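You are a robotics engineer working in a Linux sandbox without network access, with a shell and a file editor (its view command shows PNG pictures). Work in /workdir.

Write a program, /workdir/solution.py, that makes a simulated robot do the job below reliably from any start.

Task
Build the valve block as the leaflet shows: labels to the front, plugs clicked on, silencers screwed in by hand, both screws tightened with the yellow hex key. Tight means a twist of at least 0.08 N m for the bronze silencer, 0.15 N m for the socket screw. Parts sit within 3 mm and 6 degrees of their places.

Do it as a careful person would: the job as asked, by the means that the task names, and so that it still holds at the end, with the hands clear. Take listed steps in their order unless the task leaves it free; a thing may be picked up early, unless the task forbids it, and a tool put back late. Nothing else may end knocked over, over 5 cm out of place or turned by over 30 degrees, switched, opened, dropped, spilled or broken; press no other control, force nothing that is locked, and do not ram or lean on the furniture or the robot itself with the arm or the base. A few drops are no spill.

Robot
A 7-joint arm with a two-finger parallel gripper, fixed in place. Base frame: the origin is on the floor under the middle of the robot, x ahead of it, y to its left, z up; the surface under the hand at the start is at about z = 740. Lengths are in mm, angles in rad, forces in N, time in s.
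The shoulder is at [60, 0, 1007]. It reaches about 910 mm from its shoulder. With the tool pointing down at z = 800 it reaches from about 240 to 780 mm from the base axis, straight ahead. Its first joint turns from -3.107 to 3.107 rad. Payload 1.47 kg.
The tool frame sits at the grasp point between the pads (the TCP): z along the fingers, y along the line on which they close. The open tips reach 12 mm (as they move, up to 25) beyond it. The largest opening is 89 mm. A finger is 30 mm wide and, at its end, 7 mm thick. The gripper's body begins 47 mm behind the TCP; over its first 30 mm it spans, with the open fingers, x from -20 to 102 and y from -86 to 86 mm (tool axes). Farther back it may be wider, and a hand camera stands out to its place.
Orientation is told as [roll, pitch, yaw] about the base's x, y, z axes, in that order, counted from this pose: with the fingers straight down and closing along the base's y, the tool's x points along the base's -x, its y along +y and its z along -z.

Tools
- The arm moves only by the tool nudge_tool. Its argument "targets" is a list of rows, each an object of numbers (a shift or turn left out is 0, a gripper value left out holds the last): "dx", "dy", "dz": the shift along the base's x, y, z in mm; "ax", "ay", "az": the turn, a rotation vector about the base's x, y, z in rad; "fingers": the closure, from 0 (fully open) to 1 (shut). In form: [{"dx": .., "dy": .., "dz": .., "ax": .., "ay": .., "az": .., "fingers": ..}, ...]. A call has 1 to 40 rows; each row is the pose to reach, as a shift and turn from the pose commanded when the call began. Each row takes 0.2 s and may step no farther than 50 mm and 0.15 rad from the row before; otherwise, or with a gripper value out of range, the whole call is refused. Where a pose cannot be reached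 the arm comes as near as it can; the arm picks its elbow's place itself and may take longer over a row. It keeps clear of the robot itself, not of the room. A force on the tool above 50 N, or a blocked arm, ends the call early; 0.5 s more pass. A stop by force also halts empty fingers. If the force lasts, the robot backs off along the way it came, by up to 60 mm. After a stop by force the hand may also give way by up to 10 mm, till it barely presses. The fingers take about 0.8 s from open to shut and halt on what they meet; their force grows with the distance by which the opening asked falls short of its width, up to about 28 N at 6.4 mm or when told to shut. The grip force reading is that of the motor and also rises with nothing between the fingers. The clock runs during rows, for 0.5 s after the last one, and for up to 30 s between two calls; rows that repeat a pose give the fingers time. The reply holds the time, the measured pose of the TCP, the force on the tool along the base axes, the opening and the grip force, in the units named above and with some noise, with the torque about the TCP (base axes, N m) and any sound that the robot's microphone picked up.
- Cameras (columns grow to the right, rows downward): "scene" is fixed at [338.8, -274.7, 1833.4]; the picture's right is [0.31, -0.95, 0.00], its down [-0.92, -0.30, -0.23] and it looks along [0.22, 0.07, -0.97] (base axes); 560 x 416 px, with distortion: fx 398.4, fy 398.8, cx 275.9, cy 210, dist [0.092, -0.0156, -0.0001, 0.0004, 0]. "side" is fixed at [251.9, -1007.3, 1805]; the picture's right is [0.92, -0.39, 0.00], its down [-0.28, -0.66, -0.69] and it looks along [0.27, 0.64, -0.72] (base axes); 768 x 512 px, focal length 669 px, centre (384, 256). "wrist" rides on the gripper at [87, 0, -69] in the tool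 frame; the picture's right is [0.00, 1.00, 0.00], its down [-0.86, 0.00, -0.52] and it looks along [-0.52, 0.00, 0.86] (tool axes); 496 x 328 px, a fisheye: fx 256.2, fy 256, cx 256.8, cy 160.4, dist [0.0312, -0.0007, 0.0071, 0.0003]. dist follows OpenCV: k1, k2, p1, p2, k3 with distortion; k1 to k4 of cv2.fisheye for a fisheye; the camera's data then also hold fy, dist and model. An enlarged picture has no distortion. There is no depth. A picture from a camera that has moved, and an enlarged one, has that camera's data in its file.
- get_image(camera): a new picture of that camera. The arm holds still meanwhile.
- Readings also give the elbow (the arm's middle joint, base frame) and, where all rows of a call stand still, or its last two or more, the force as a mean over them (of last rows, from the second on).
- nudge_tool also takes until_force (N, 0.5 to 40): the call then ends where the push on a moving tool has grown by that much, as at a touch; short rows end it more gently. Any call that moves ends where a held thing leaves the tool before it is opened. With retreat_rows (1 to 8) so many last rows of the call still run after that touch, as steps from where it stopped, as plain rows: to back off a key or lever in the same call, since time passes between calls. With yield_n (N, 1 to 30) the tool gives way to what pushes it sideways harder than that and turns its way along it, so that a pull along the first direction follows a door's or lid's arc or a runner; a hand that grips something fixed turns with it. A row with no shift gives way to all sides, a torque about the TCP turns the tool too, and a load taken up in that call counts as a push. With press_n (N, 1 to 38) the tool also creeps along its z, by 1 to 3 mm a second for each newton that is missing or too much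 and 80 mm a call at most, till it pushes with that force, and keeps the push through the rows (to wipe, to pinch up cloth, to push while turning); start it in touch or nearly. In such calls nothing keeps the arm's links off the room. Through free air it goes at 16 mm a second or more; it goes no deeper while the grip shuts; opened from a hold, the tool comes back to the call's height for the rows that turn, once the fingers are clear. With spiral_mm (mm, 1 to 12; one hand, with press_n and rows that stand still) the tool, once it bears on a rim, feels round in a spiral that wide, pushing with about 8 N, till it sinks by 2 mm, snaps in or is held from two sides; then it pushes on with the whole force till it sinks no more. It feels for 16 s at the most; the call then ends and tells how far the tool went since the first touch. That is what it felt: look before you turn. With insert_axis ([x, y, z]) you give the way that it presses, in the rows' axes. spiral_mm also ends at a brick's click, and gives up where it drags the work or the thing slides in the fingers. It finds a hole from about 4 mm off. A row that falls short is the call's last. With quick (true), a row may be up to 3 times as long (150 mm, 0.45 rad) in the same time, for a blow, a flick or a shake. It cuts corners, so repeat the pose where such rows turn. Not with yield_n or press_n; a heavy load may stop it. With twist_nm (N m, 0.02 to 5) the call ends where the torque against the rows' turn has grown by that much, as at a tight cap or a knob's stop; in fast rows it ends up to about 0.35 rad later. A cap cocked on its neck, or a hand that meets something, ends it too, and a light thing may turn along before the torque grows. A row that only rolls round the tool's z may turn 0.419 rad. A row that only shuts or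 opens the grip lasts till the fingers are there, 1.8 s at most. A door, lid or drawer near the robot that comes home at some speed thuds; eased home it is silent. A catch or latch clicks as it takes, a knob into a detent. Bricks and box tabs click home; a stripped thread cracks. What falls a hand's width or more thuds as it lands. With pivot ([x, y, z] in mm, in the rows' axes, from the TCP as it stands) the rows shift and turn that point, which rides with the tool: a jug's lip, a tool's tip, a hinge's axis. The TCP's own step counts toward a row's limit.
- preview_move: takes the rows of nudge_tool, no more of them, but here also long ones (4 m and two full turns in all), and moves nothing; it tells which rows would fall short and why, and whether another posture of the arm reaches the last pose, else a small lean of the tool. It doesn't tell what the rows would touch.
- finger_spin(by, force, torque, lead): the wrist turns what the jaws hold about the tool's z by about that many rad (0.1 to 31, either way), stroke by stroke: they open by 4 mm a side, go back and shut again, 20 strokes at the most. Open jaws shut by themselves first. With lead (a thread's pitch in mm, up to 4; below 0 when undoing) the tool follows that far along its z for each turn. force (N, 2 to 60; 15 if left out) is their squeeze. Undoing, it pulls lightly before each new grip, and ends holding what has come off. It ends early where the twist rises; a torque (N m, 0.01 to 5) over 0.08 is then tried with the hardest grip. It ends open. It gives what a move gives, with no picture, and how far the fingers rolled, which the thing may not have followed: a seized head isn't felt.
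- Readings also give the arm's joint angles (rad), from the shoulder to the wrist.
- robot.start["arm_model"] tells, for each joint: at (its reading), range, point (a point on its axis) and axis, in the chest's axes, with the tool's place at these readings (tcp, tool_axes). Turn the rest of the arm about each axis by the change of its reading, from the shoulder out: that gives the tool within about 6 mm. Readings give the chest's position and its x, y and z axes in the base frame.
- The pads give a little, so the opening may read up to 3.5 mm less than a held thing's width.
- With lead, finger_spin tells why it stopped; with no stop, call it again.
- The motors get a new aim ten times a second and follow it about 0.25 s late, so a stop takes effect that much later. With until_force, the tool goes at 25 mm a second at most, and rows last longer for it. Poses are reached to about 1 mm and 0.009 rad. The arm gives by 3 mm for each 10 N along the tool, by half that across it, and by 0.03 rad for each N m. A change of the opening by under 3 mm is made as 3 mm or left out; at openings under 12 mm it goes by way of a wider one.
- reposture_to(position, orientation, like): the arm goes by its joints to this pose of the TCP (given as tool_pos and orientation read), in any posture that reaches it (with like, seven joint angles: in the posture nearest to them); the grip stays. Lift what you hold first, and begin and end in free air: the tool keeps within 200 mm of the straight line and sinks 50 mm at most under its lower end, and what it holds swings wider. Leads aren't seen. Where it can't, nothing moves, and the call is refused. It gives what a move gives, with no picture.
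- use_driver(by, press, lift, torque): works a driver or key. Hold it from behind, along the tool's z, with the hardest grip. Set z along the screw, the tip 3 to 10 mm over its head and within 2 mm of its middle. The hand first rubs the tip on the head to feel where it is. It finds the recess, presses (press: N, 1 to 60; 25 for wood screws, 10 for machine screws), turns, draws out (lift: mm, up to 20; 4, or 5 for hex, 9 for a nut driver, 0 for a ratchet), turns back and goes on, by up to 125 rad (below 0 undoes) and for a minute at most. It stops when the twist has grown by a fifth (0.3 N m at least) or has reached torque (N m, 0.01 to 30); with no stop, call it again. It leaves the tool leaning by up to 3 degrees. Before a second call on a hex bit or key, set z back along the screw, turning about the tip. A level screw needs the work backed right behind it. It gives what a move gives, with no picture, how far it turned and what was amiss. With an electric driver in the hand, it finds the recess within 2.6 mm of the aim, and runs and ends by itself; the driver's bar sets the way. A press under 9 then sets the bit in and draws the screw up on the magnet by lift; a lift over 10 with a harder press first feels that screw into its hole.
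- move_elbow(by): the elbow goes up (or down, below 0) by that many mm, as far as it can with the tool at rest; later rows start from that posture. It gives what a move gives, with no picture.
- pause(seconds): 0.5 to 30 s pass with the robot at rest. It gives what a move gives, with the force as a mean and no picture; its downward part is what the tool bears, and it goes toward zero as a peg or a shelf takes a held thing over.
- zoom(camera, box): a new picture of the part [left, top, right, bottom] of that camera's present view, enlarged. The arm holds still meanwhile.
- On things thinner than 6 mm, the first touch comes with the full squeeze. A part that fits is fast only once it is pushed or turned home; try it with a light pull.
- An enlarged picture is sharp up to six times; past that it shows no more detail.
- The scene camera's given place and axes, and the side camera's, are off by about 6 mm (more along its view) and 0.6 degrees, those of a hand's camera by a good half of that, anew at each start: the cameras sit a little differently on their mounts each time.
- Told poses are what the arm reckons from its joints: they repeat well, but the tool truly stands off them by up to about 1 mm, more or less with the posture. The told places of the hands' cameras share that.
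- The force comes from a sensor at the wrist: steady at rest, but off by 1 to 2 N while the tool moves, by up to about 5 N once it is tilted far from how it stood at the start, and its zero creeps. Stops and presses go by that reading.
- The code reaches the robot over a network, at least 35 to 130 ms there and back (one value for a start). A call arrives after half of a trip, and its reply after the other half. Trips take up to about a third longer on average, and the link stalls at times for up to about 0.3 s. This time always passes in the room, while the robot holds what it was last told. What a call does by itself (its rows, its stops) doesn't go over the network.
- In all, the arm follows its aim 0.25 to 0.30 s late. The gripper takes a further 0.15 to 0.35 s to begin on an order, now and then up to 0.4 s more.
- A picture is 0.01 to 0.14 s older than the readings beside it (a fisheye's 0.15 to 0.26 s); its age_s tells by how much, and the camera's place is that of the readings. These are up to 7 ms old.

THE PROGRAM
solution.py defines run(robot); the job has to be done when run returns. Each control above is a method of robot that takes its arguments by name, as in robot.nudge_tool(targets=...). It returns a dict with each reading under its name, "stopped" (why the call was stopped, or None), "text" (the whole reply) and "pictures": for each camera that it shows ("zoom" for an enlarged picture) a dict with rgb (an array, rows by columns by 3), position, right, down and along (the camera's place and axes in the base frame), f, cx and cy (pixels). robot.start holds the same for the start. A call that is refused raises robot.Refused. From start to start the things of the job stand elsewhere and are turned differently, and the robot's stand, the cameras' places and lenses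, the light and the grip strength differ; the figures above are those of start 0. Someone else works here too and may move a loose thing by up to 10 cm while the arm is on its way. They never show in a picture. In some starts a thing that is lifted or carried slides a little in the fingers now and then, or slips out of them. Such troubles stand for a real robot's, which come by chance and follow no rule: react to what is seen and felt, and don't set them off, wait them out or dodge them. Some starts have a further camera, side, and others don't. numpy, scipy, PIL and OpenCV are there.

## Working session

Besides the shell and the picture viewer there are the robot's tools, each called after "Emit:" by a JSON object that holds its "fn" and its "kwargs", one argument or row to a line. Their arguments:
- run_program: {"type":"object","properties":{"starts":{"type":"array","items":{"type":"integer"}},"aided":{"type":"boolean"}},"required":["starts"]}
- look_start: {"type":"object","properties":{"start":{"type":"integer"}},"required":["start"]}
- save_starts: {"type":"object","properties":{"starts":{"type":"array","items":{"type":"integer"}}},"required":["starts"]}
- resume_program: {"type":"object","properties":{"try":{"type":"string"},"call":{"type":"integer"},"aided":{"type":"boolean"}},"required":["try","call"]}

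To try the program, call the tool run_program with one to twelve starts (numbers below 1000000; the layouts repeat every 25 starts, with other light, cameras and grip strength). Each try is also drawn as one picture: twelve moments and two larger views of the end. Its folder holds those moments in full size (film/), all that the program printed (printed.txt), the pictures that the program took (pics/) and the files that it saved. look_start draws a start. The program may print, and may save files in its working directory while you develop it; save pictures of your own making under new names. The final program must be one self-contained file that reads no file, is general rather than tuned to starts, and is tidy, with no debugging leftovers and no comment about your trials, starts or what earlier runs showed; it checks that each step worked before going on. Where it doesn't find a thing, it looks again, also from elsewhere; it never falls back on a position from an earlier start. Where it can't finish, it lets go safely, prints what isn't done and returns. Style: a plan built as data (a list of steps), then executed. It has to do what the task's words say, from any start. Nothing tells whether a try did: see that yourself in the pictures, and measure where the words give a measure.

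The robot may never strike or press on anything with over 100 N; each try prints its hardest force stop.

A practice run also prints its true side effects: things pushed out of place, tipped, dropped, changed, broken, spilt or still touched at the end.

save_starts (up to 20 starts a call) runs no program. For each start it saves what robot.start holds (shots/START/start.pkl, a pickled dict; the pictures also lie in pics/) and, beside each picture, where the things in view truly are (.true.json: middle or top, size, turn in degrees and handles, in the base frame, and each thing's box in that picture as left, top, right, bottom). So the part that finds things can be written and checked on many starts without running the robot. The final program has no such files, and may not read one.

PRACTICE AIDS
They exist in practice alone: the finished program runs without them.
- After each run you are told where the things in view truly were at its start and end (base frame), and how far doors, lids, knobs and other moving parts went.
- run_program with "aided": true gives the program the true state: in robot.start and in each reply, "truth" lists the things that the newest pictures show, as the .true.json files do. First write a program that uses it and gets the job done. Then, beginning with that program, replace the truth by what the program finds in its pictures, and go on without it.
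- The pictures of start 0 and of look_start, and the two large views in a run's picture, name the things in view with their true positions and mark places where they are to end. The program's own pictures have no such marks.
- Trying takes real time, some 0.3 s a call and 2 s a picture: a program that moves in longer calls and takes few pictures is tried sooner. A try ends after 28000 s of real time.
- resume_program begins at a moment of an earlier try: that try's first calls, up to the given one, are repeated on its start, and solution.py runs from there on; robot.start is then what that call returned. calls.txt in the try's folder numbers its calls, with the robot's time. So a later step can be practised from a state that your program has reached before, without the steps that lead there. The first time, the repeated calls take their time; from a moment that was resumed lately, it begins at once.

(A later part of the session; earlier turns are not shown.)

```bash
cd /workdir && cat src/k_run.py && cat src/i_hand.py
```

```text
# ---------------------------------------------------------------- the job

Step = namedtuple('Step', 'words skill details')
PLAN = [Step('find the parts', Fitter.look_round, ())]
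for end, port in zip(('left', 'right'), PORTS):
    PLAN += [Step(f'start the {end} silencer in its port', Fitter.mount, (SILENCER, (*port, 0), MANIFOLD)),
             Step(f'screw the {end} silencer tight by hand', Fitter.turn_by_hand, (SILENCER, (*port, 0), 0))]
for number, x in enumerate(STATIONS[:3], 1):
    PLAN += [Step(f'put a valve on station {number}', Fitter.mount, (VALVE, (x, 0, 0), MANIFOLD))]
PLAN += [Step('put the blanking block on station 4', Fitter.mount, (BLANK, (STATIONS[3], 0, 0), MANIFOLD))]
for number, x in enumerate(STATIONS[:3], 1):
    PLAN += [Step(f'put a plug on valve {number}', Fitter.mount, (PLUG, (x, 14, 34), VALVE)),
             Step(f'see that plug {number} has clicked on', Fitter.press_home, (PLUG, (x, 14, 34)))]
PLAN += [Step('lay the clamp bar on its posts', Fitter.mount, (BAR, (0, -12, 34), MANIFOLD))]
for end, post in zip(('left', 'right'), POSTS):
    PLAN += [Step(f'start the {end} screw in its post', Fitter.mount, (SCREW, (*post, 48), BAR)),
             Step(f'run the {end} screw down', Fitter.turn_by_hand, (SCREW, (*post, 48), 1.0))]
for end, post in zip(('left', 'right'), POSTS):
    PLAN += [Step(f'tighten the {end} screw with the key', Fitter.tighten_with_key, (SCREW, (*post, 48)))]
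PLAN += [Step('put the key back', Fitter.return_key, ()), Step('check the finished block', Fitter.inspect, ())]
ATTEMPTS = 8


def carry_out(fitter, step):
    for _ in range(ATTEMPTS):
        try:
            step.skill(fitter, *step.details)
            return True
        except (Trouble, fitter.arm.robot.Refused) as trouble:
            print(f'{step.words}: {trouble}')
    return False


def run(robot):
    fitter = Fitter(robot)
    for number, step in enumerate(PLAN):
        if not carry_out(fitter, step):
            fitter.leave()
            print('Not done:', '; '.join(rest.words for rest in PLAN[number:]))
            return
    print('The valve block is built.')
# ---------------------------------------------------------------- looking, moving and picking

WIDE = [115, 0, 399, 220]       # the part of the hand camera's picture that lies in front of the fingers


def lookout(x, y, yaw, lean=0.0):
    return pose((x, y, 1065 + 40 * lean), turn(Y * -lean) @ hand_down(Z, yaw)[:3, :3])


# Rounds of poses, each of which shows the bench in another way. The first pose faces the leaflet.
ROUNDS = [[lookout(560, 80 * way, -QUARTER * way, 0.8), lookout(562, 270 * way, QUARTER * way), lookout(600, 10 * way, QUARTER * way),
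           lookout(562, -250 * way, QUARTER * way), lookout(540, -469 * way, QUARTER * way, 0.2)] for way in (1, -1)]
ROUNDS.append([lookout(400, y, math.copysign(QUARTER, y)) for y in (480, 230, 1, -230, -480)])


def squared(frame, hold):
    """A thing's pose in the tool frame once the pads have centred it and set it square between them."""
    axis = frame[:3, :3] @ hold.axis
    frame = swung(frame, carry(frame, hold.heart), np.cross(axis, Y * np.sign(axis[1])))
    return shifted(frame, -Y * carry(frame, hold.heart)[1])


class Hand:
    """Finds things, and picks them up and sets them down. `in_hand` is the held thing's pose in the tool frame."""

    def __init__(self, robot):
        self.arm, self.world = Arm(robot), World()
        self.eye = Eye(robot.start['pictures']['wrist'], self.arm.tool)
        self.hold = self.in_hand = None

    @property
    def load(self):
        return [Placed(self.world.held.shape, self.in_hand)] if self.world.held else []

    @property
    def held_pose(self):
        return self.arm.tool @ self.in_hand

    def check_grip(self):
        held = self.world.held
        if held and self.arm.opening < self.hold.width - 4.5:
            self.world.held = None
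            self.world.lost_at = np.r_[self.arm.tool[:2, 3], BENCH]
            raise Trouble(f'the {held.kind.name} slipped out of the fingers')

    def move(self, *goals, **options):
        """Goes straight through the goals, where nothing should be in the way."""
        arrived = self.arm.go(*goals, **options)
        self.check_grip()
        if not arrived:
            raise Trouble(f'the hand did not get there: {self.arm.stopped}')

    def rise(self, by=HOVER, **options):
        goals = (shifted(self.arm.aim, Z * by * share) for share in (1, 0.7, 0.4))
        self.move(next((goal for goal in goals if joints_for(goal, roll_limit=4) is not None), self.arm.aim), **options)

    def travel(self, goal, opening=None):
        """Takes the hand to a pose, over whatever is in the way."""
        arm, room, posture = self.arm, Room(self.world.things), joints_for(goal)
        widest = max(arm.opening, opening or 0)
        if posture is None:
            raise Trouble('a pose is out of reach')
        if np.abs(posture - arm.joints)[[0, 1, 3, 5, 6]].max() < 0.5 and all(
                room.for_load(tool, widest, self.load) > 6 for tool in between(arm.aim, goal, 15)):
            return self.move(goal, opening=opening)
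        way = route(room, arm.aim, goal, arm.joints, widest, self.load)
        if way is None:
            raise Trouble('there is no clear way for the hand')
        first, last = way
        if first is not arm.aim:
            self.move(first)
        try:
            arrived = arm.reposture(last, joints_for(last))
        except arm.robot.Refused:
            arrived = self.detour(last)
        self.check_grip()
        if not arrived:
            raise Trouble(f'the hand did not get there: {arm.stopped}')
        return self.move(goal, opening=opening)

    def detour(self, goal):
        """Changes the posture high over the middle of the bench, for a move too wide to be made in one."""
        start, end = joints_for(self.arm.aim, roll_limit=4), joints_for(goal)
        high = joints_for(lookout(520, 0, QUARTER))
        high[[0, 6]] = (start + end)[[0, 6]] / 2
        return self.arm.reposture(tool_at(high), high) and self.arm.reposture(goal, end)

    def picture(self, box):
        picture = self.arm.robot.zoom(camera='wrist', box=box)['pictures']['zoom']
        view = View(picture, self.arm.tool, self.arm.opening, self.eye)
        trace('view', view)  # dev
        return view

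    def photo(self, point, radius):
        return self.picture(self.eye.box(carry(invert(self.arm.tool @ self.eye.mount), point), radius))

    def view_from(self, tool):
        self.travel(tool)
        return self.picture(WIDE)

    def look_at(self, point, radius, distance, side=None):
        room = Room(self.world.things)
        for farther in (1, 1.3, 1.7):
            for tool in viewpoints(point, distance * farther, side, self.arm.joints):
                if room.for_hand(tool, self.arm.opening) > 18 and room.for_load(tool, self.arm.opening, self.load) > 18:
                    self.travel(tool)
                    return self.photo(point, radius)
        raise Trouble('there is no room to look from')

    def look_round(self):
        """Finds the manifold and the leaflet, calibrates the camera on the manifold, and then finds the rest."""
        world, views = self.world, []
        world.things = []
        for tools in ROUNDS:
            views += [self.view_from(tool) for tool in tools]
            colour = np.median(np.vstack([view.rgb.reshape(-1, 3) for view in views[1:5]]), axis=0)
            self.eye.cast = (colour / colour[1]).astype(np.float32)
            world.notice(views[-len(tools):], (LEAFLET, MANIFOLD, STAND, KEY), LOOSE)
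            if world.of(MANIFOLD) and world.of(LEAFLET):
                break
        else:
            raise Trouble('the manifold or the leaflet is not to be seen')
        (manifold,), (leaflet,) = world.of(MANIFOLD), world.of(LEAFLET)
        along = heading(manifold.pose[:, 0])
        close = [self.look_at(carry(manifold.pose, (x, 0, 0)), 0.5 * distance, distance, along + side)
                 for x, distance, side in ((0, 270, 0.6), (50, 190, -0.3), (0, 270, HALF - 0.6), (-50, 190, HALF + 0.3))]
        manifold.pose = right_way_round(manifold, close)
        disagreement = calibrate(self.eye, manifold, close)
        trace('calibrated', disagreement, manifold.pose, self.eye.mount)  # dev
        if disagreement > 1.2:
            raise Trouble('the views of the manifold disagree')
        leaflet.pose = guesses(LEAFLET, [LEAFLET.standing(leaflet.pose[:3, :3], leaflet.middle, BENCH)], views, (), most=1)[0].pose
        leaflet.fixed = True
        world.things = [manifold, leaflet]
        world.review(views)
        self.search(KINDS, ROUNDS[1:2])

    def search(self, kinds, rounds=ROUNDS):
        """Looks for the missing things of these kinds: first where one was lost, then all over the bench."""
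        spot, self.world.lost_at = self.world.lost_at, None
        looks = [functools.partial(self.look_at, spot, 150, 310, side) for side in (QUARTER, -QUARTER) if spot is not None]
        for look in looks + [functools.partial(self.view_from, tool) for tools in rounds for tool in tools]:
            if not any(map(self.world.lacks, kinds)):
                break
            self.world.review([look()])

    def choose(self, kind, serves):
        """The loose thing of a kind that is easiest to pick, and the pick for it, which may be None."""
        if self.world.lost_at is not None or not self.world.loose(kind):
            self.search([kind])
        things = sorted(self.world.loose(kind), key=lambda thing: (thing.failures, norm(thing.middle - self.arm.tool[:3, 3])))
        if not things:
            raise Trouble(f'no {kind.name} is to be seen')
        plans = [(thing, plan_pick(self.world, thing, serves, self.arm.joints)) for thing in things]
        return min(plans, key=lambda plan: (plan[0].failures, plan[1] is None, bool(plan[1]) and plan[1].goal is not None))

    def home_in(self, thing, pick, serves):
        """Looks closely at a thing till its pose is certain, and ends over it with the pick to make."""
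        side, lead = None, math.inf
        for _ in range(6):
            if pick and lead >= 15:
                self.travel(shifted(pick.pose @ pick.grip, Z * HOVER), pick.opening)
                view = self.photo(thing.middle, thing.shape.radius + 22)
            else:
                side = heading(thing.pose[:, 1]) + 0.4 if side is None else side + HALF * 0.8
                view = self.look_at(thing.middle, thing.shape.radius + 22, 130 + thing.shape.radius, side)
            spot, lead = np.r_[thing.middle[:2], BENCH], self.world.examine(thing, view)
            if lead is None:
                self.world.lost_at = spot
                raise Trouble(f'the {thing.kind.name} is not where it was')
            pick = plan_pick(self.world, thing, serves, self.arm.joints)
            if lead >= 15 and pick is None:
                break
            if lead >= 15 and norm(twist_of(invert(shifted(pick.pose @ pick.grip, Z * HOVER)) @ view.tool) * LEVER) < 15:
                return pick
        thing.failures += 1
        raise Trouble(f'no sure way to pick the {thing.kind.name} was found')

    def take(self, thing, pick):
        """Comes down on a thing, makes sure that it is still there, grips it and lifts it."""
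        arm, kind, tool, screens = self.arm, thing.kind, pick.pose @ pick.grip, self.world.besides(thing)
        self.move(shifted(tool, Z * HOVER), opening=pick.opening)
        there = arm.go(tool, step=5, until_force=4)
        if there:
            view = self.photo(thing.middle, thing.shape.radius + 8)
            frame, proof = settle(thing.shape, pick.pose, view, RESTING, screens=screens)
            trace('before closing', proof, kind.gap(frame, pick.pose))  # dev
            there = proof.paint > 0.6 and proof.edges > 0.45 and kind.gap(frame, pick.pose) < 3.5
        if there:
            arm.grip(0)
            there = -4 < arm.opening - pick.hold.width < 1.6
        if not there:
            thing.failures += 0.4
            arm.grip(max(pick.opening, opened(arm.opening)))
            self.move(shifted(arm.aim, Z * (tool[2, 3] + HOVER - arm.aim[2, 3])))
            raise Trouble(f'the fingers did not find the {kind.name} as it was seen')
        self.world.things.remove(thing)
        thing.pose, thing.views = pick.pose, []
        self.world.held, self.hold, self.in_hand = thing, pick.hold, squared(invert(arm.tool) @ frame, pick.hold)
        self.rise()

    def sight_held(self, view, height_known=False):
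        """Corrects the held thing's pose from a view, and gives how far it has slid up or down between the pads."""
        held, frame, screens = self.world.held, view.tool @ self.in_hand, self.world.things
        across = view.tool[:3, 1]
        axes = np.c_[np.cross(across, Z), across, Z]
        slack = (2, 0.5, 0.1 if height_known else 0.3, 0.004, 0.02, 0.004)
        best, proof = settle(held.shape, frame, view, slack, pose(frame[:3, 3], axes), screens)
        merit = proof.merit + 40
        for drop, angle in itertools.product((0, 7), (0, -0.15, 0.15)) if proof.edges < 0.8 else ():
            start = swung(shifted(frame, Z * -drop), view.tool[:3, 3], across * angle)
            start = slide(held.shape, start, [view], screens, 3, np.roll(axes, 1, axis=1))[0]
            slid, rival = settle(held.shape, start, view, (2, 0.3, 2, 0.03, 0.04, 0.02), pose(carry(start, self.hold.heart), axes), screens)
            if rival.merit - 3 * held.kind.gap(slid, frame) > merit:
                best, merit = slid, rival.merit - 3 * held.kind.gap(slid, frame)
        trace('held', int(merit != proof.merit + 40), twist_of(invert(pose(frame[:3, 3], axes)) @ best @ invert(frame) @ pose(frame[:3, 3], axes)), proof, judge(held.shape, best, [view], screens))  # dev
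        self.in_hand = invert(view.tool) @ best
        return abs(best[2, 3] - frame[2, 3])

    def bring(self, frame, **options):
        """Takes the held thing straight to a pose, and makes up for what the arm falls short of it."""
        self.move(frame @ invert(self.in_hand), **options)
        short = (frame - self.held_pose)[:3, 3] * (1, 1, 0)
        if norm(short) > 0.35:
            self.move(shifted(self.arm.aim, short))

    def feel_down(self, depth, force=3.0, step=1.2):
        """Lowers the hand till it bears on something, by a depth at most. Tells whether it does."""
        bears = not self.arm.go(shifted(self.arm.aim, Z * -depth), step=step, until_force=force)
        self.check_grip()
        return bears

    def let_go(self, frame, rise=HOVER):
        """Opens the fingers from a thing that now stands at this pose, and lifts the hand off."""
        thing, self.world.held = self.world.held, None
        thing.pose = frame
        self.world.things.append(thing)
        self.arm.grip(opened(self.hold.width))
        self.rise(rise)
        return thing

    def set_down(self, goal):
        held = self.world.held
        self.travel(shifted(goal, Z * 30) @ invert(self.in_hand))
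        self.sight_held(self.photo(carry(self.held_pose, held.shape.middle), held.shape.radius + 10))
        if self.arm.go(shifted(goal, Z * 5) @ invert(self.in_hand), step=4, until_force=4):
            self.feel_down(12)
        self.check_grip()
        self.let_go(held.kind.standing(goal[:3, :3], carry(self.held_pose, held.kind.heart), BENCH))
```

```bash
cd /workdir && cat src/h_plan.py && cat src/g_arm.py src/e_kinds.py
```

```text
# ---------------------------------------------------------------- room to move, and grips

# The hand behind its fingers, with some room to spare: palm, body, wrist, camera and the camera's bracket.
HAND = Shape(block(52, 116, -80, -42), block(88, 124, -175, -72), rod(52, -290, -170),
             block(56, 56, -80, -42, (82, 0)), block(110, 60, -150, -72, (74, 0)))
CAMERA = np.array([87.0, 0.0, -69.0])
SIGHT = np.array([-0.36, 0.0, 0.933])       # a line of sight from the camera that passes the fingers
HOVER = 55.0            # how far over a grip the hand stops to look
STEEPEST = 1.25         # the most that the hand is tilted at the bench

# A way to hold a kind: the axis that the fingers close along, the width there, the point to centre the pads on,
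# and how far the finger tips should and must reach past that point. The first is the one that it is mounted with.
Hold = namedtuple('Hold', 'axis width heart reach least')
HOLDS = {
    VALVE: (Hold(Y, 52, (0, 0, 19), 9, -2), Hold(X, 22, (0, 0, 19), 9, -2), Hold(Z, 34, (0, -14, 17), 9, -2)),
    BLANK: (Hold(Y, 52, (0, 0, 19), 9, -2), Hold(X, 22, (0, 0, 19), 9, -2), Hold(Z, 34, (0, 0, 17), 9, -2)),
    PLUG: (Hold(Y, 20, (0, 0, 14), 8, -4), Hold(X, 18, (0, 0, 14), 8, -4)),
    BAR: (Hold(Y, 26, (44, 0, 8), 5, 1), Hold(Y, 26, (0, 0, 8), 5, -1), Hold(Z, 14, (0, 0, 7), 8, -1)),
    SILENCER: (Hold(X, 19, (0, 0, 23), 7, 1), Hold(X, 20, (0, 0, 8), 7, 1), Hold(Z, 39, (0, 0, 12.5), 6, 1)),
    SCREW: (Hold(X, 13, (0, 0, 4), 3, -1), Hold(turn(X * 0.15) @ Z, 25, (0, 0, -4.5), 3, -1)),
    KEY: (Hold(X, 76, (0, 0, 97), 9, 3), Hold(Y, 16, (0, 0, 97), 9, 3), Hold(X, 7, (0, 0, 60), 4, 1)),
}
STYLES = [(aside, shallow) for aside in (0, -12, 12) for shallow in (False, True)]       # of a grip where room is short
SEATED = (Z, 2.1)       # the plane that the fingers stay above when a thing is on its seat or in a holder
# `pose` is the thing's, `grip` the tool's in the thing's frame, and `goal` where to set it down for a new grip.
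Pick = namedtuple('Pick', 'pose hold grip opening goal')


class Trouble(Exception):
    """A move did not go as planned; the step may be tried again."""


def tilt_of(frame):
    """How far a tool is from pointing straight down."""
    return math.acos(np.clip(-frame[2, 2], -1, 1))


def opened(width, by=8.0):
    return min(width + by, WIDEST)


class Room:
    """The bench, and points on the things that are in the way."""

    def __init__(self, things):
        clouds = [carry(thing.pose, thing.shape.cloud) for thing in things]
        self.points = np.vstack([np.zeros((0, 3)), *clouds])
        self.shyness = np.concatenate([[], *(np.full(len(cloud), 10.0 * (thing.kind is LEAFLET))
                                             for thing, cloud in zip(things, clouds))])

    def around(self, shape, frame, far=30.0):
        """How far a placed shape is from the nearest thing, or `far` if that is less."""
        corners = carry(frame, shape.hull)
        near = ((self.points > corners.min(0) - far - 10) & (self.points < corners.max(0) + far + 10)).all(1)
        return (shape.distance(carry(invert(frame), self.points[near])) - self.shyness[near]).min(initial=far)

    def for_hand(self, tool, opening):
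        """The room that the hand has at this pose; negative if the arm cannot put it there."""
        over_bench = carry(tool, HAND.hull)[:, 2].min() - BENCH
        if over_bench < 0 or joints_for(tool) is None:
            return -1.0
        return min(over_bench + 3, self.around(HAND, tool) * 1.5, self.around(fingers(round(opening)), tool))

    def for_load(self, tool, opening, load):
        """The room that the hand has, with the things that it holds placed in the tool frame."""
        parts = [Placed(HAND, np.eye(4)), Placed(fingers(round(opening)), np.eye(4)), *load]
        return min(self.around(shape, tool @ frame) for shape, frame in parts)

    def takes(self, tool, opening, rise=HOVER, least=2.0):
        """Whether the hand can come straight down to this pose."""
        return self.for_hand(tool, opening) >= least and joints_for(shifted(tool, Z * rise)) is not None


def variants(kind, frame):
    """The poses of a kind that look the same as this one; of a round thing that lies, those with a nearly level x axis."""
    count = kind.folds or 12
    angles = [math.tau * step / count for step in range(count)]
    if not kind.folds and abs(frame[2, 2]) < 0.99:
        angles = [heading(frame[2, :2]) + side + roll for roll in (0, -0.25, 0.25) for side in (-QUARTER, QUARTER)]
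    return [frame @ pose(axes=turn(Z * angle)) for angle in angles]


def floor_of(kind, axes):
    """The plane, in a thing's frame, that the fingers must stay above when it is set down with these axes."""
    return axes[2], (kind.shape.hull @ axes[2]).min() + 2


def grip_with(hold, axes, floors, aside=0, shallow=False):
    """The tool's pose in a thing's frame that keeps the finger tips off the floors, or None.

    The pads are to lie as near as may be to so far `aside` of the hold's heart, and to reach deep unless `shallow`.
    """
    across, closing, along = axes.T
    shifts = np.arange(-12, 13, 2)
    reach = np.full(len(shifts), float(hold.least + 2 if shallow else hold.reach))
    for up, height in floors:
        free = up @ hold.heart + shifts * (up @ across) - 15 * abs(up @ across) - (hold.width / 2 + 12) * abs(up @ closing)
        reach = np.minimum(reach, (free - height) / max(-up @ along, 0.02))
    best = np.argmax(100 * (reach >= hold.least) + reach - 0.25 * np.abs(shifts - aside))
    if reach[best] < hold.least or any(up @ along > 0.05 for up, _ in floors):
        return None
    return pose(hold.heart + shifts[best] * across + (reach[best] - tip_depth(hold.width)) * along, axes)


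def approaches(thing):
    """The ways in which the hand can meet a thing as it lies: its pose, the hold, and the tool's axes in its frame."""
    kind = thing.kind
    for frame, hold, side in itertools.product(variants(kind, thing.pose), HOLDS[kind], (1, -1)):
        if abs(frame[2, :3] @ hold.axis) < 0.6 and (side > 0 or kind.folds or hold.axis[2]):
            for angle in np.radians(np.arange(0, 360, 5)):
                along = turn(hold.axis * angle) @ (X if hold.axis[2] else -Z)
                axes = np.c_[np.cross(side * hold.axis, along), side * hold.axis, along]
                if tilt_of(frame[:3, :3] @ axes) <= STEEPEST:
                    yield frame, hold, axes


def picks(thing, rest, room, joints, styles=STYLES[:1]):
    """The picks that there is room for and after which the thing can be put into a rest, the best first.

    With no rest, the thing is to be mounted.
    """
    kind = thing.kind
    floors = [SEATED if rest is None or thing.pose[2, 2] > 0.99 else floor_of(kind, rest)]
    rest = np.eye(3) if rest is None else rest
    floors += [floor_of(kind, rest)]
    for style in styles:
        found = []
        for frame, hold, axes in approaches(thing):
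            grip = grip_with(hold, axes, [floor_of(kind, frame[:3, :3]), *floors], *style)
            posture = None if grip is None or abs(rest[2] @ hold.axis) > 0.05 else joints_for(frame @ grip)
            if posture is not None and HAND.distance(carry(invert(grip), kind.shape.hull)).min() > 3:
                tilts = np.array([tilt_of(frame @ grip), tilt_of(rest @ axes)])
                cost = (tilts @ (1 + tilts) + 0.03 * np.abs(posture - joints).sum()
                        + 0.5 * (hold is not HOLDS[kind][0]) + 0.2 * (kind.folds == 1 and grip[0, 0] < 0))
                found.append((cost, frame, hold, grip))
        for least, spare in ((5, 14), (2, 14), (1.5, 7)):
            for _, frame, hold, grip in sorted(found, key=lambda option: option[0]):
                if room.takes(frame @ grip, opened(hold.width, spare), least=least):
                    yield Pick(frame, hold, grip, opened(hold.width, spare), None)


def free_spots(room, kind, near):
    """Places within easy reach where the bench has room for a thing of this kind, the nearest first."""
    spots = [np.array([x, y, BENCH]) for x in range(420, 701, 40) for y in range(-440, 441, 40)]
    spots = sorted((spot for spot in spots if norm(spot[:2] - SHOULDER[:2]) < 640), key=lambda spot: norm(spot - near))
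    free = (spot for spot in spots if np.linalg.norm(room.points[:, :2] - spot[:2], axis=1).min() > kind.shape.radius + 30)
    return list(itertools.islice(free, 12))


def clears_bench(kind, hold, grip, rest):
    """Whether the hand stays over the bench when it sets a thing down in this rest."""
    hull = np.vstack([HAND.hull, fingers(round(opened(hold.width))).hull])
    return carry(kind.standing(rest, Z, BENCH) @ grip, hull)[:, 2].min() > BENCH + 0.5


def put_down(kind, hold, grip, rest, room, spots, joints):
    """Where on these spots the hand can set down what it holds, in this rest, the easiest first at each spot."""
    for spot in spots:
        frames = [kind.standing(turn(Z * step * math.pi / 8) @ rest, spot, BENCH) for step in range(16)]
        postures = [(frame, joints_for(frame @ grip, STRETCH - 10)) for frame in frames]
        for frame, _ in sorted((pair for pair in postures if pair[1] is not None), key=lambda pair: norm(pair[1] - joints)):
            if room.takes(frame @ grip, opened(hold.width), least=4):
                yield frame


def plan_pick(world, thing, serves, joints):
    """A pick whose grip `serves` the work to come; or else one that brings the thing nearer to such a pick; or None."""
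    kind, room, verdicts = thing.kind, Room(world.besides(thing)), {}
    spots = free_spots(room, kind, thing.middle)

    def direct(thing):
        for pick in picks(thing, None, room, joints):
            way = (pick.hold.width, *np.round(pick.grip, 2).ravel())
            if way not in verdicts:
                verdicts[way] = serves(pick.hold, pick.grip)
            if verdicts[way]:
                return pick
        return None

    def distinct(thing, rest, styles):
        taken = []
        for pick in picks(thing, rest, room, joints, styles):
            if clears_bench(kind, pick.hold, pick.grip, rest) and all(np.abs(pick.grip - other)[:3, :3].max() > 0.2 for other in taken):
                taken.append(pick.grip)
                yield pick

    def plan(thing, regrips, effort, styles=STYLES[:1]):
        if not regrips:
            return direct(thing)
        for rest in kind.stations[:1] if regrips == 1 else kind.stations:
            for pick in itertools.islice(distinct(thing, rest, styles), 4):
                goals = put_down(kind, pick.hold, pick.grip, rest, room, spots, joints_for(pick.pose @ pick.grip))
                for goal in itertools.islice(goals, 24):
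                    askew = (Thing(kind, swung(goal, carry(goal, kind.heart), Z * angle)) for angle in (-0.12, 0.12))
                    if next(effort) < 200 and all(plan(each, regrips - 1, effort) for each in askew):
                        return pick._replace(goal=goal)
        return None

    def topplings():
        for pick in picks(thing, thing.pose[:3, :3], room, joints, STYLES):
            for leaning in (pick.pose[:3, :3] @ turn(pick.hold.axis * lean) for lean in (1, -1)):
                if tilt_of(leaning @ pick.grip[:3, :3]) < 1.1:
                    yield from (pick._replace(goal=goal) for goal in put_down(kind, pick.hold, pick.grip, leaning, room, spots, joints))

    if not kind.folds and thing.pose[2, 2] < -0.5:      # no grip on a round thing that stands on its head can turn it over
        return next(topplings(), None)
    return next(filter(None, (plan(thing, regrips, itertools.count(), STYLES) for regrips in range(4))), None)


def sector(room, tool, about, opening):
    """The widest range of angles, up to a little over half a turn, through which the tool can swing about an upright.

    Gives the highest and the lowest angle.
    """
    step, runs, before = math.pi / 24, [[]], None
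    for angle in step * np.arange(-24, 60):
        swing = swung(tool, about, Z * angle)
        joints = joints_for(swing) if room.takes(swing, opening, 25) else None
        if joints is None or before is not None and np.abs(joints - before).max() > 0.6:
            runs.append([])
        runs[-1] += [] if joints is None else [angle]
        before = joints
    widest = max(runs, key=len)[:48] or [0.0]
    spare = max(0, len(widest) - 29) // 2
    return widest[-1 - spare], widest[spare]


def seat_for(seat, kind, room, hold, grip):
    """The like of a seat at which there is room to mount a thing with this grip, and to turn it; or None."""
    if kind in (SILENCER, SCREW, KEY):
        if tilt_of(seat @ grip) > 0.85 or not any(hold is each for each in HOLDS[kind][:1 + (kind is KEY)]):
            return None
        high, low = sector(room, seat @ grip, seat[:3, 3], opened(hold.width) if kind is not KEY else hold.width)
        return swung(seat, seat[:3, 3], Z * high) if high - low > (2.0 if kind is KEY else 0.5) else None
    if hold is not HOLDS[kind][0] or tilt_of(seat @ grip) > 0.2 or kind is BAR and grip[0, 0] < 0:
        return None
    return next((frame for frame in sorted(variants(kind, seat), key=lambda frame: -(frame @ grip)[:3, 0] @ seat[:3, 0])
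                 if room.takes(frame @ grip, opened(hold.width))), None)


def route(room, start, goal, joints, opening, load):
    """The lowest clear way between two poses: straight up to one pose, by the joints to another, and straight down.

    Gives those two poses, or None.
    """
    def lowest(tool):
        parts = [Placed(HAND, np.eye(4)), Placed(fingers(round(opening)), np.eye(4)), *load]
        return min(carry(tool @ frame, shape.hull)[:, 2].min() for shape, frame in parts)

    def raised(tool, height):
        up, inward = shifted(tool, Z * max(height - lowest(tool), 0)), -level(heading(tool[:3, 3] - SHOULDER))
        drawn = (shifted(up, inward * by) for by in range(0, 240, 12))
        return tool if height < lowest(tool) + 3 else next((each for each in drawn if joints_for(each, roll_limit=4) is not None), None)

    def clear(tools, least):
        return all(room.for_load(tool, opening, load) >= least and lowest(tool) > BENCH + 10 for tool in tools)

    margins = [min(room.for_load(end, opening, load) - 1, 8) for end in (start, goal)]
    for height in BENCH + np.arange(55, 400, 22):
        first, last = raised(start, height), raised(goal, height)
        if first is None or last is None or joints_for(last) is None:
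            continue
        before = joints if first is start else joints_for(first, roll_limit=4)
        swing = joints_for(last) - before
        shares = np.linspace(0, 1, 2 + int(norm(swing * [30, 30, 15, 25, 12, 15, 8])))
        if (clear(between(start, first, 15), margins[0]) and clear(between(goal, last, 15), margins[1])
                and clear((tool_at(before + share * swing) for share in shares), 12)):
            return first, last
    return None


def viewpoints(point, distance, side, joints):
    """Poses from which the hand's camera sees a point from a distance, and from one side if given; the best first."""
    found = []
    for step, nod, lean in itertools.product(range(16), (0, 0.3, -0.3), (0, 0.35, 0.7)):
        axes = turn(np.cross(level(heading(point - SHOULDER)), Z) * lean) @ turn(Z * step * math.pi / 8) @ HAND_DOWN @ turn(Y * nod)
        tool = pose(point - axes @ (CAMERA + distance * SIGHT), axes)
        posture = joints_for(tool, STRETCH - 5)
        if posture is not None:
            wanted = -Z if side is None else -0.8 * Z - 0.6 * level(side)
            found.append((norm(axes @ SIGHT - wanted) * (1 if side is None else 3) + 0.6 * tilt_of(tool)
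                          + 0.05 * np.abs(posture - joints).sum(), tool))
    return [tool for _, tool in sorted(found, key=lambda pair: pair[0])]
# ---------------------------------------------------------------- the robot's controls

WIDEST = 89.0
LEVER = np.array([1, 1, 1, 100, 100, 100])      # weighs a pose's turn against its shift


def between(start, end, step=45.0, bend=0.14):
    """The poses on the straight way from one pose to another, without the first."""
    shift, swing = end[:3, 3] - start[:3, 3], turn_of(end[:3, :3] @ start[:3, :3].T)
    count = max(1, math.ceil(max(norm(shift) / step, norm(swing) / bend) - 1e-6))
    return [pose(start[:3, 3] + shift * k / count, turn(swing * k / count) @ start[:3, :3]) for k in range(1, count + 1)]


class Arm:
    """The robot's controls in terms of poses. `aim` is the commanded pose, from which the rows of a move count."""

    def __init__(self, robot):
        self.robot, self.heard = robot, []
        self.note(robot.start)
        self.aim = self.tool

    def note(self, reply):
        self.reply, self.opening, self.stopped = reply, reply['opening'], reply['stopped']
        self.tool = pose(reply['tool_pos'], Rotation.from_euler('xyz', reply['orientation']).as_matrix() @ HAND_DOWN)
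        self.force, self.moment = np.array(reply['wrist_force']), np.array(reply['moment'])
        self.joints = np.array(reply['joint angles'])
        self.heard += [line for line in reply['text'].splitlines() if line.startswith('heard')]

    def follow(self, poses, opening=None, **options):
        """Goes through the poses, one row each, and tells whether it got to the last."""
        for first in range(0, len(poses), 40):
            chunk, start = poses[first:first + 40], self.aim
            rows = [dict(zip(('dx', 'dy', 'dz', 'ax', 'ay', 'az'),
                             map(float, [*(goal - start)[:3, 3], *turn_of(goal[:3, :3] @ start[:3, :3].T)])))
                    for goal in chunk]
            if opening is not None:
                rows[0]['fingers'] = float(np.clip(1 - opening / WIDEST, 0, 1))
            self.note(self.robot.nudge_tool(targets=rows, **options))
            if not self.stopped and 'out of reach' not in self.reply['text']:
                self.aim = chunk[-1]
                continue
            self.aim = self.tool
            if "row's line" in self.reply['text']:
                line = [step for pair in zip([start, *chunk], chunk) for step in between(*pair, 0.1, 0.001)]
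                self.aim = min(line, key=lambda step: norm(twist_of(invert(step) @ self.tool) * LEVER))
            return False
        return True

    def go(self, *goals, step=45.0, bend=0.14, **options):
        """Goes straight to each goal in turn and settles at the last."""
        poses = [row for pair in zip([self.aim, *goals], goals) for row in between(*pair, step, bend)]
        return self.follow(poses + poses[-1:], **options)

    def reposture(self, goal, joints):
        angles = Rotation.from_matrix(goal[:3, :3] @ HAND_DOWN).as_euler('xyz')
        self.note(self.robot.reposture_to(position=goal[:3, 3].tolist(), orientation=angles.tolist(), like=joints.tolist()))
        self.aim = self.tool if self.stopped else goal
        return not self.stopped

    def rest(self):
        self.follow([self.aim] * 2)

    def grip(self, opening):
        self.follow([self.aim], opening)


# ---------------------------------------------------------------- the things of the job

QUARTER, HALF = math.pi / 2, math.pi


class Kind:
    """A kind of thing. Its origin is the middle of the face that it is mounted by, and its z points up from there.

    `folds` is how often it looks the same in a turn about z (0 for a round thing), and `rests` are the turns that
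    take it from upright to each way in which it can lie on a level surface. Its `stations` are the rests in which the
    hand sets it down for a new grip.
    """

    def __init__(self, name, count, folds, shape, rests=(Z * 0,), feet=0.0):
        self.name, self.count, self.folds, self.shape, self.feet = name, count, folds, shape, feet
        self.rests = [turn(rest) for rest in rests]
        self.stations = [rest for rest in self.rests if rest[2, 2] > -0.5]
        self.paint, self.heart = shape.pieces[0].paint, corners_of(shape.pieces[0]).mean(0)

    def standing(self, axes, spot, floor):
        """The pose with these axes that rests on a floor with its heart over a spot."""
        place = spot - axes @ self.heart
        return pose((*place[:2], floor + self.feet - (self.shape.hull @ axes[2]).min()), axes)

    def headings(self, axes, count=12):
        """These axes turned about the vertical in steps, leaving out those that look the same."""
        steps = count if abs(axes[2, 2]) < 0.999 else count // self.folds if self.folds else 1
        return [turn(Z * 2 * math.pi * step / count) @ axes for step in range(steps)]

    def like(self, frame, model):
        """Of the poses that look the same as this one, the nearest to a model."""
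        angle = heading((invert(frame) @ model)[:, 0])
        return frame @ pose(axes=turn(Z * (angle - wrap(angle, 2 * math.pi / self.folds) if self.folds else angle)))

    def gap(self, frame, other):
        """The farthest that any point lies from its like at the other pose."""
        return np.linalg.norm(carry(self.like(frame, other), self.shape.hull) - carry(other, self.shape.hull), axis=1).max()

    def apart(self, frame, other):
        """Whether two poses differ by more than a fit would mend."""
        return self.gap(frame, other) > 7 or norm(turn_of(invert(self.like(frame, other)) @ other)) > 0.6


def label(foot, top):
    return block(18, 0.1, foot, top, (0, -25.9))


STATIONS = (-48, -16, 16, 48)
PORTS, POSTS = ((-102, 18), (102, 18)), ((-78, -12), (78, -12))
SLOTS = (-63.75, -21.25, 21.25, 63.75)
PIN_HOLES = ((0, -14, 0, 4.6), (0, 14, 0, 3.1))
ON_SIDES = (Z * 0, Y * QUARTER, Y * -QUARTER, X * QUARTER, X * -QUARTER)

LEAFLET = Kind('leaflet', 1, 1, Shape(block(420, 1, 0, 303, paint='white')), [X * -0.523])
MANIFOLD = Kind('manifold', 1, 1, Shape(
    block(280, 104, -30.1, -30, paint='navy'), block(240, 69.5, -30, -0.05, paint='mirror'), block(240, 69.5, -0.05, 0),
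    *(rod(radius, 0, 7, (x, y), paint='brass') for x in STATIONS for y, radius in ((-14, 4), (14, 2.5))),
    *(rod(8.8, 0, 37.6, post) for post in POSTS),
    rims=[(*port, 0, 5.75) for port in PORTS] + [(*post, 37.6, 4.25) for post in POSTS]
    + [(x, y, -26, 3.4) for x in (-130, 130) for y in (-42, 42)]), feet=5.9)
TRAY = Kind('parts holder', 1, 2, Shape(block(170, 50, -25, 0, paint='white')), feet=1)
STAND = Kind('key holder', 1, 4, Shape(block(63.8, 63.8, -48, 0, paint='white'), rims=[(0, 0, 0, 4.6)]), feet=4)
BAR = Kind('clamp bar', 1, 2, Shape(
    block(184, 26, 0, 14, paint='yellow'), rims=[(x, 0, *mouth) for x in (-78, 78) for mouth in ((14, 4.5), (0, 10))]),
    [Z * 0, X * QUARTER, X * HALF])
KEY = Kind('hex key', 1, 2, Shape(block(76, 15.9, 88.4, 106, rounding=3.9, paint='yellow'), rod(3.3, 1.6, 88.4, paint='black')),
           [X * (QUARTER - 0.05)])
VALVE = Kind('valve', 3, 1, Shape(
    block(21.66, 27.6, 0, 34, (0, -12), 0.5, 'blue'), block(21.66, 24, 0, 34, (0, 13.8), 0.5, 'black'),
    block(9.6, 7.6, 34, 40.5, (0, 14), paint='brass'), label(14, 30), rims=PIN_HOLES), [*ON_SIDES, X * (HALF - 0.17)])
BLANK = Kind('blanking block', 1, 1, Shape(block(21.66, 51.6, 0, 34, rounding=0.5, paint='red'), label(14, 30), rims=PIN_HOLES),
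             [*ON_SIDES, X * HALF])
PLUG = Kind('plug', 3, 2, Shape(
    block(17.8, 19.9, 0, 24, rounding=1.6, paint='orange'), rod(3, 24, 26, rounding=(0, 0.8)),
    block(10.6, 8.6, -0.05, 0.05, paint='orange')), [Z * 0, Y * QUARTER, X * QUARTER, Y * (HALF - 0.3), X * (HALF - 0.27)])
SILENCER = Kind('silencer', 2, 0, Shape(
    rod(8.95, 6, 30, paint='bronze'), rod(7.5, 10, 32.1, paint='bronze'), rod(9.95, 0, 6, paint='brass'),
    rod(5, -7, 0, paint='brass')),
    [Z * 0, X * (QUARTER + 0.04), X * HALF])
SCREW = Kind('screw', 2, 0, Shape(rod(6.45, 0, 8, rounding=(0.5, 0.5), paint='black'), rod(3.9, -17, 0, paint='black')),
             [Z * 0, X * (QUARTER - 0.15), X * HALF])
KINDS = (LEAFLET, MANIFOLD, TRAY, STAND, BAR, KEY, VALVE, BLANK, PLUG, SILENCER, SCREW)
```

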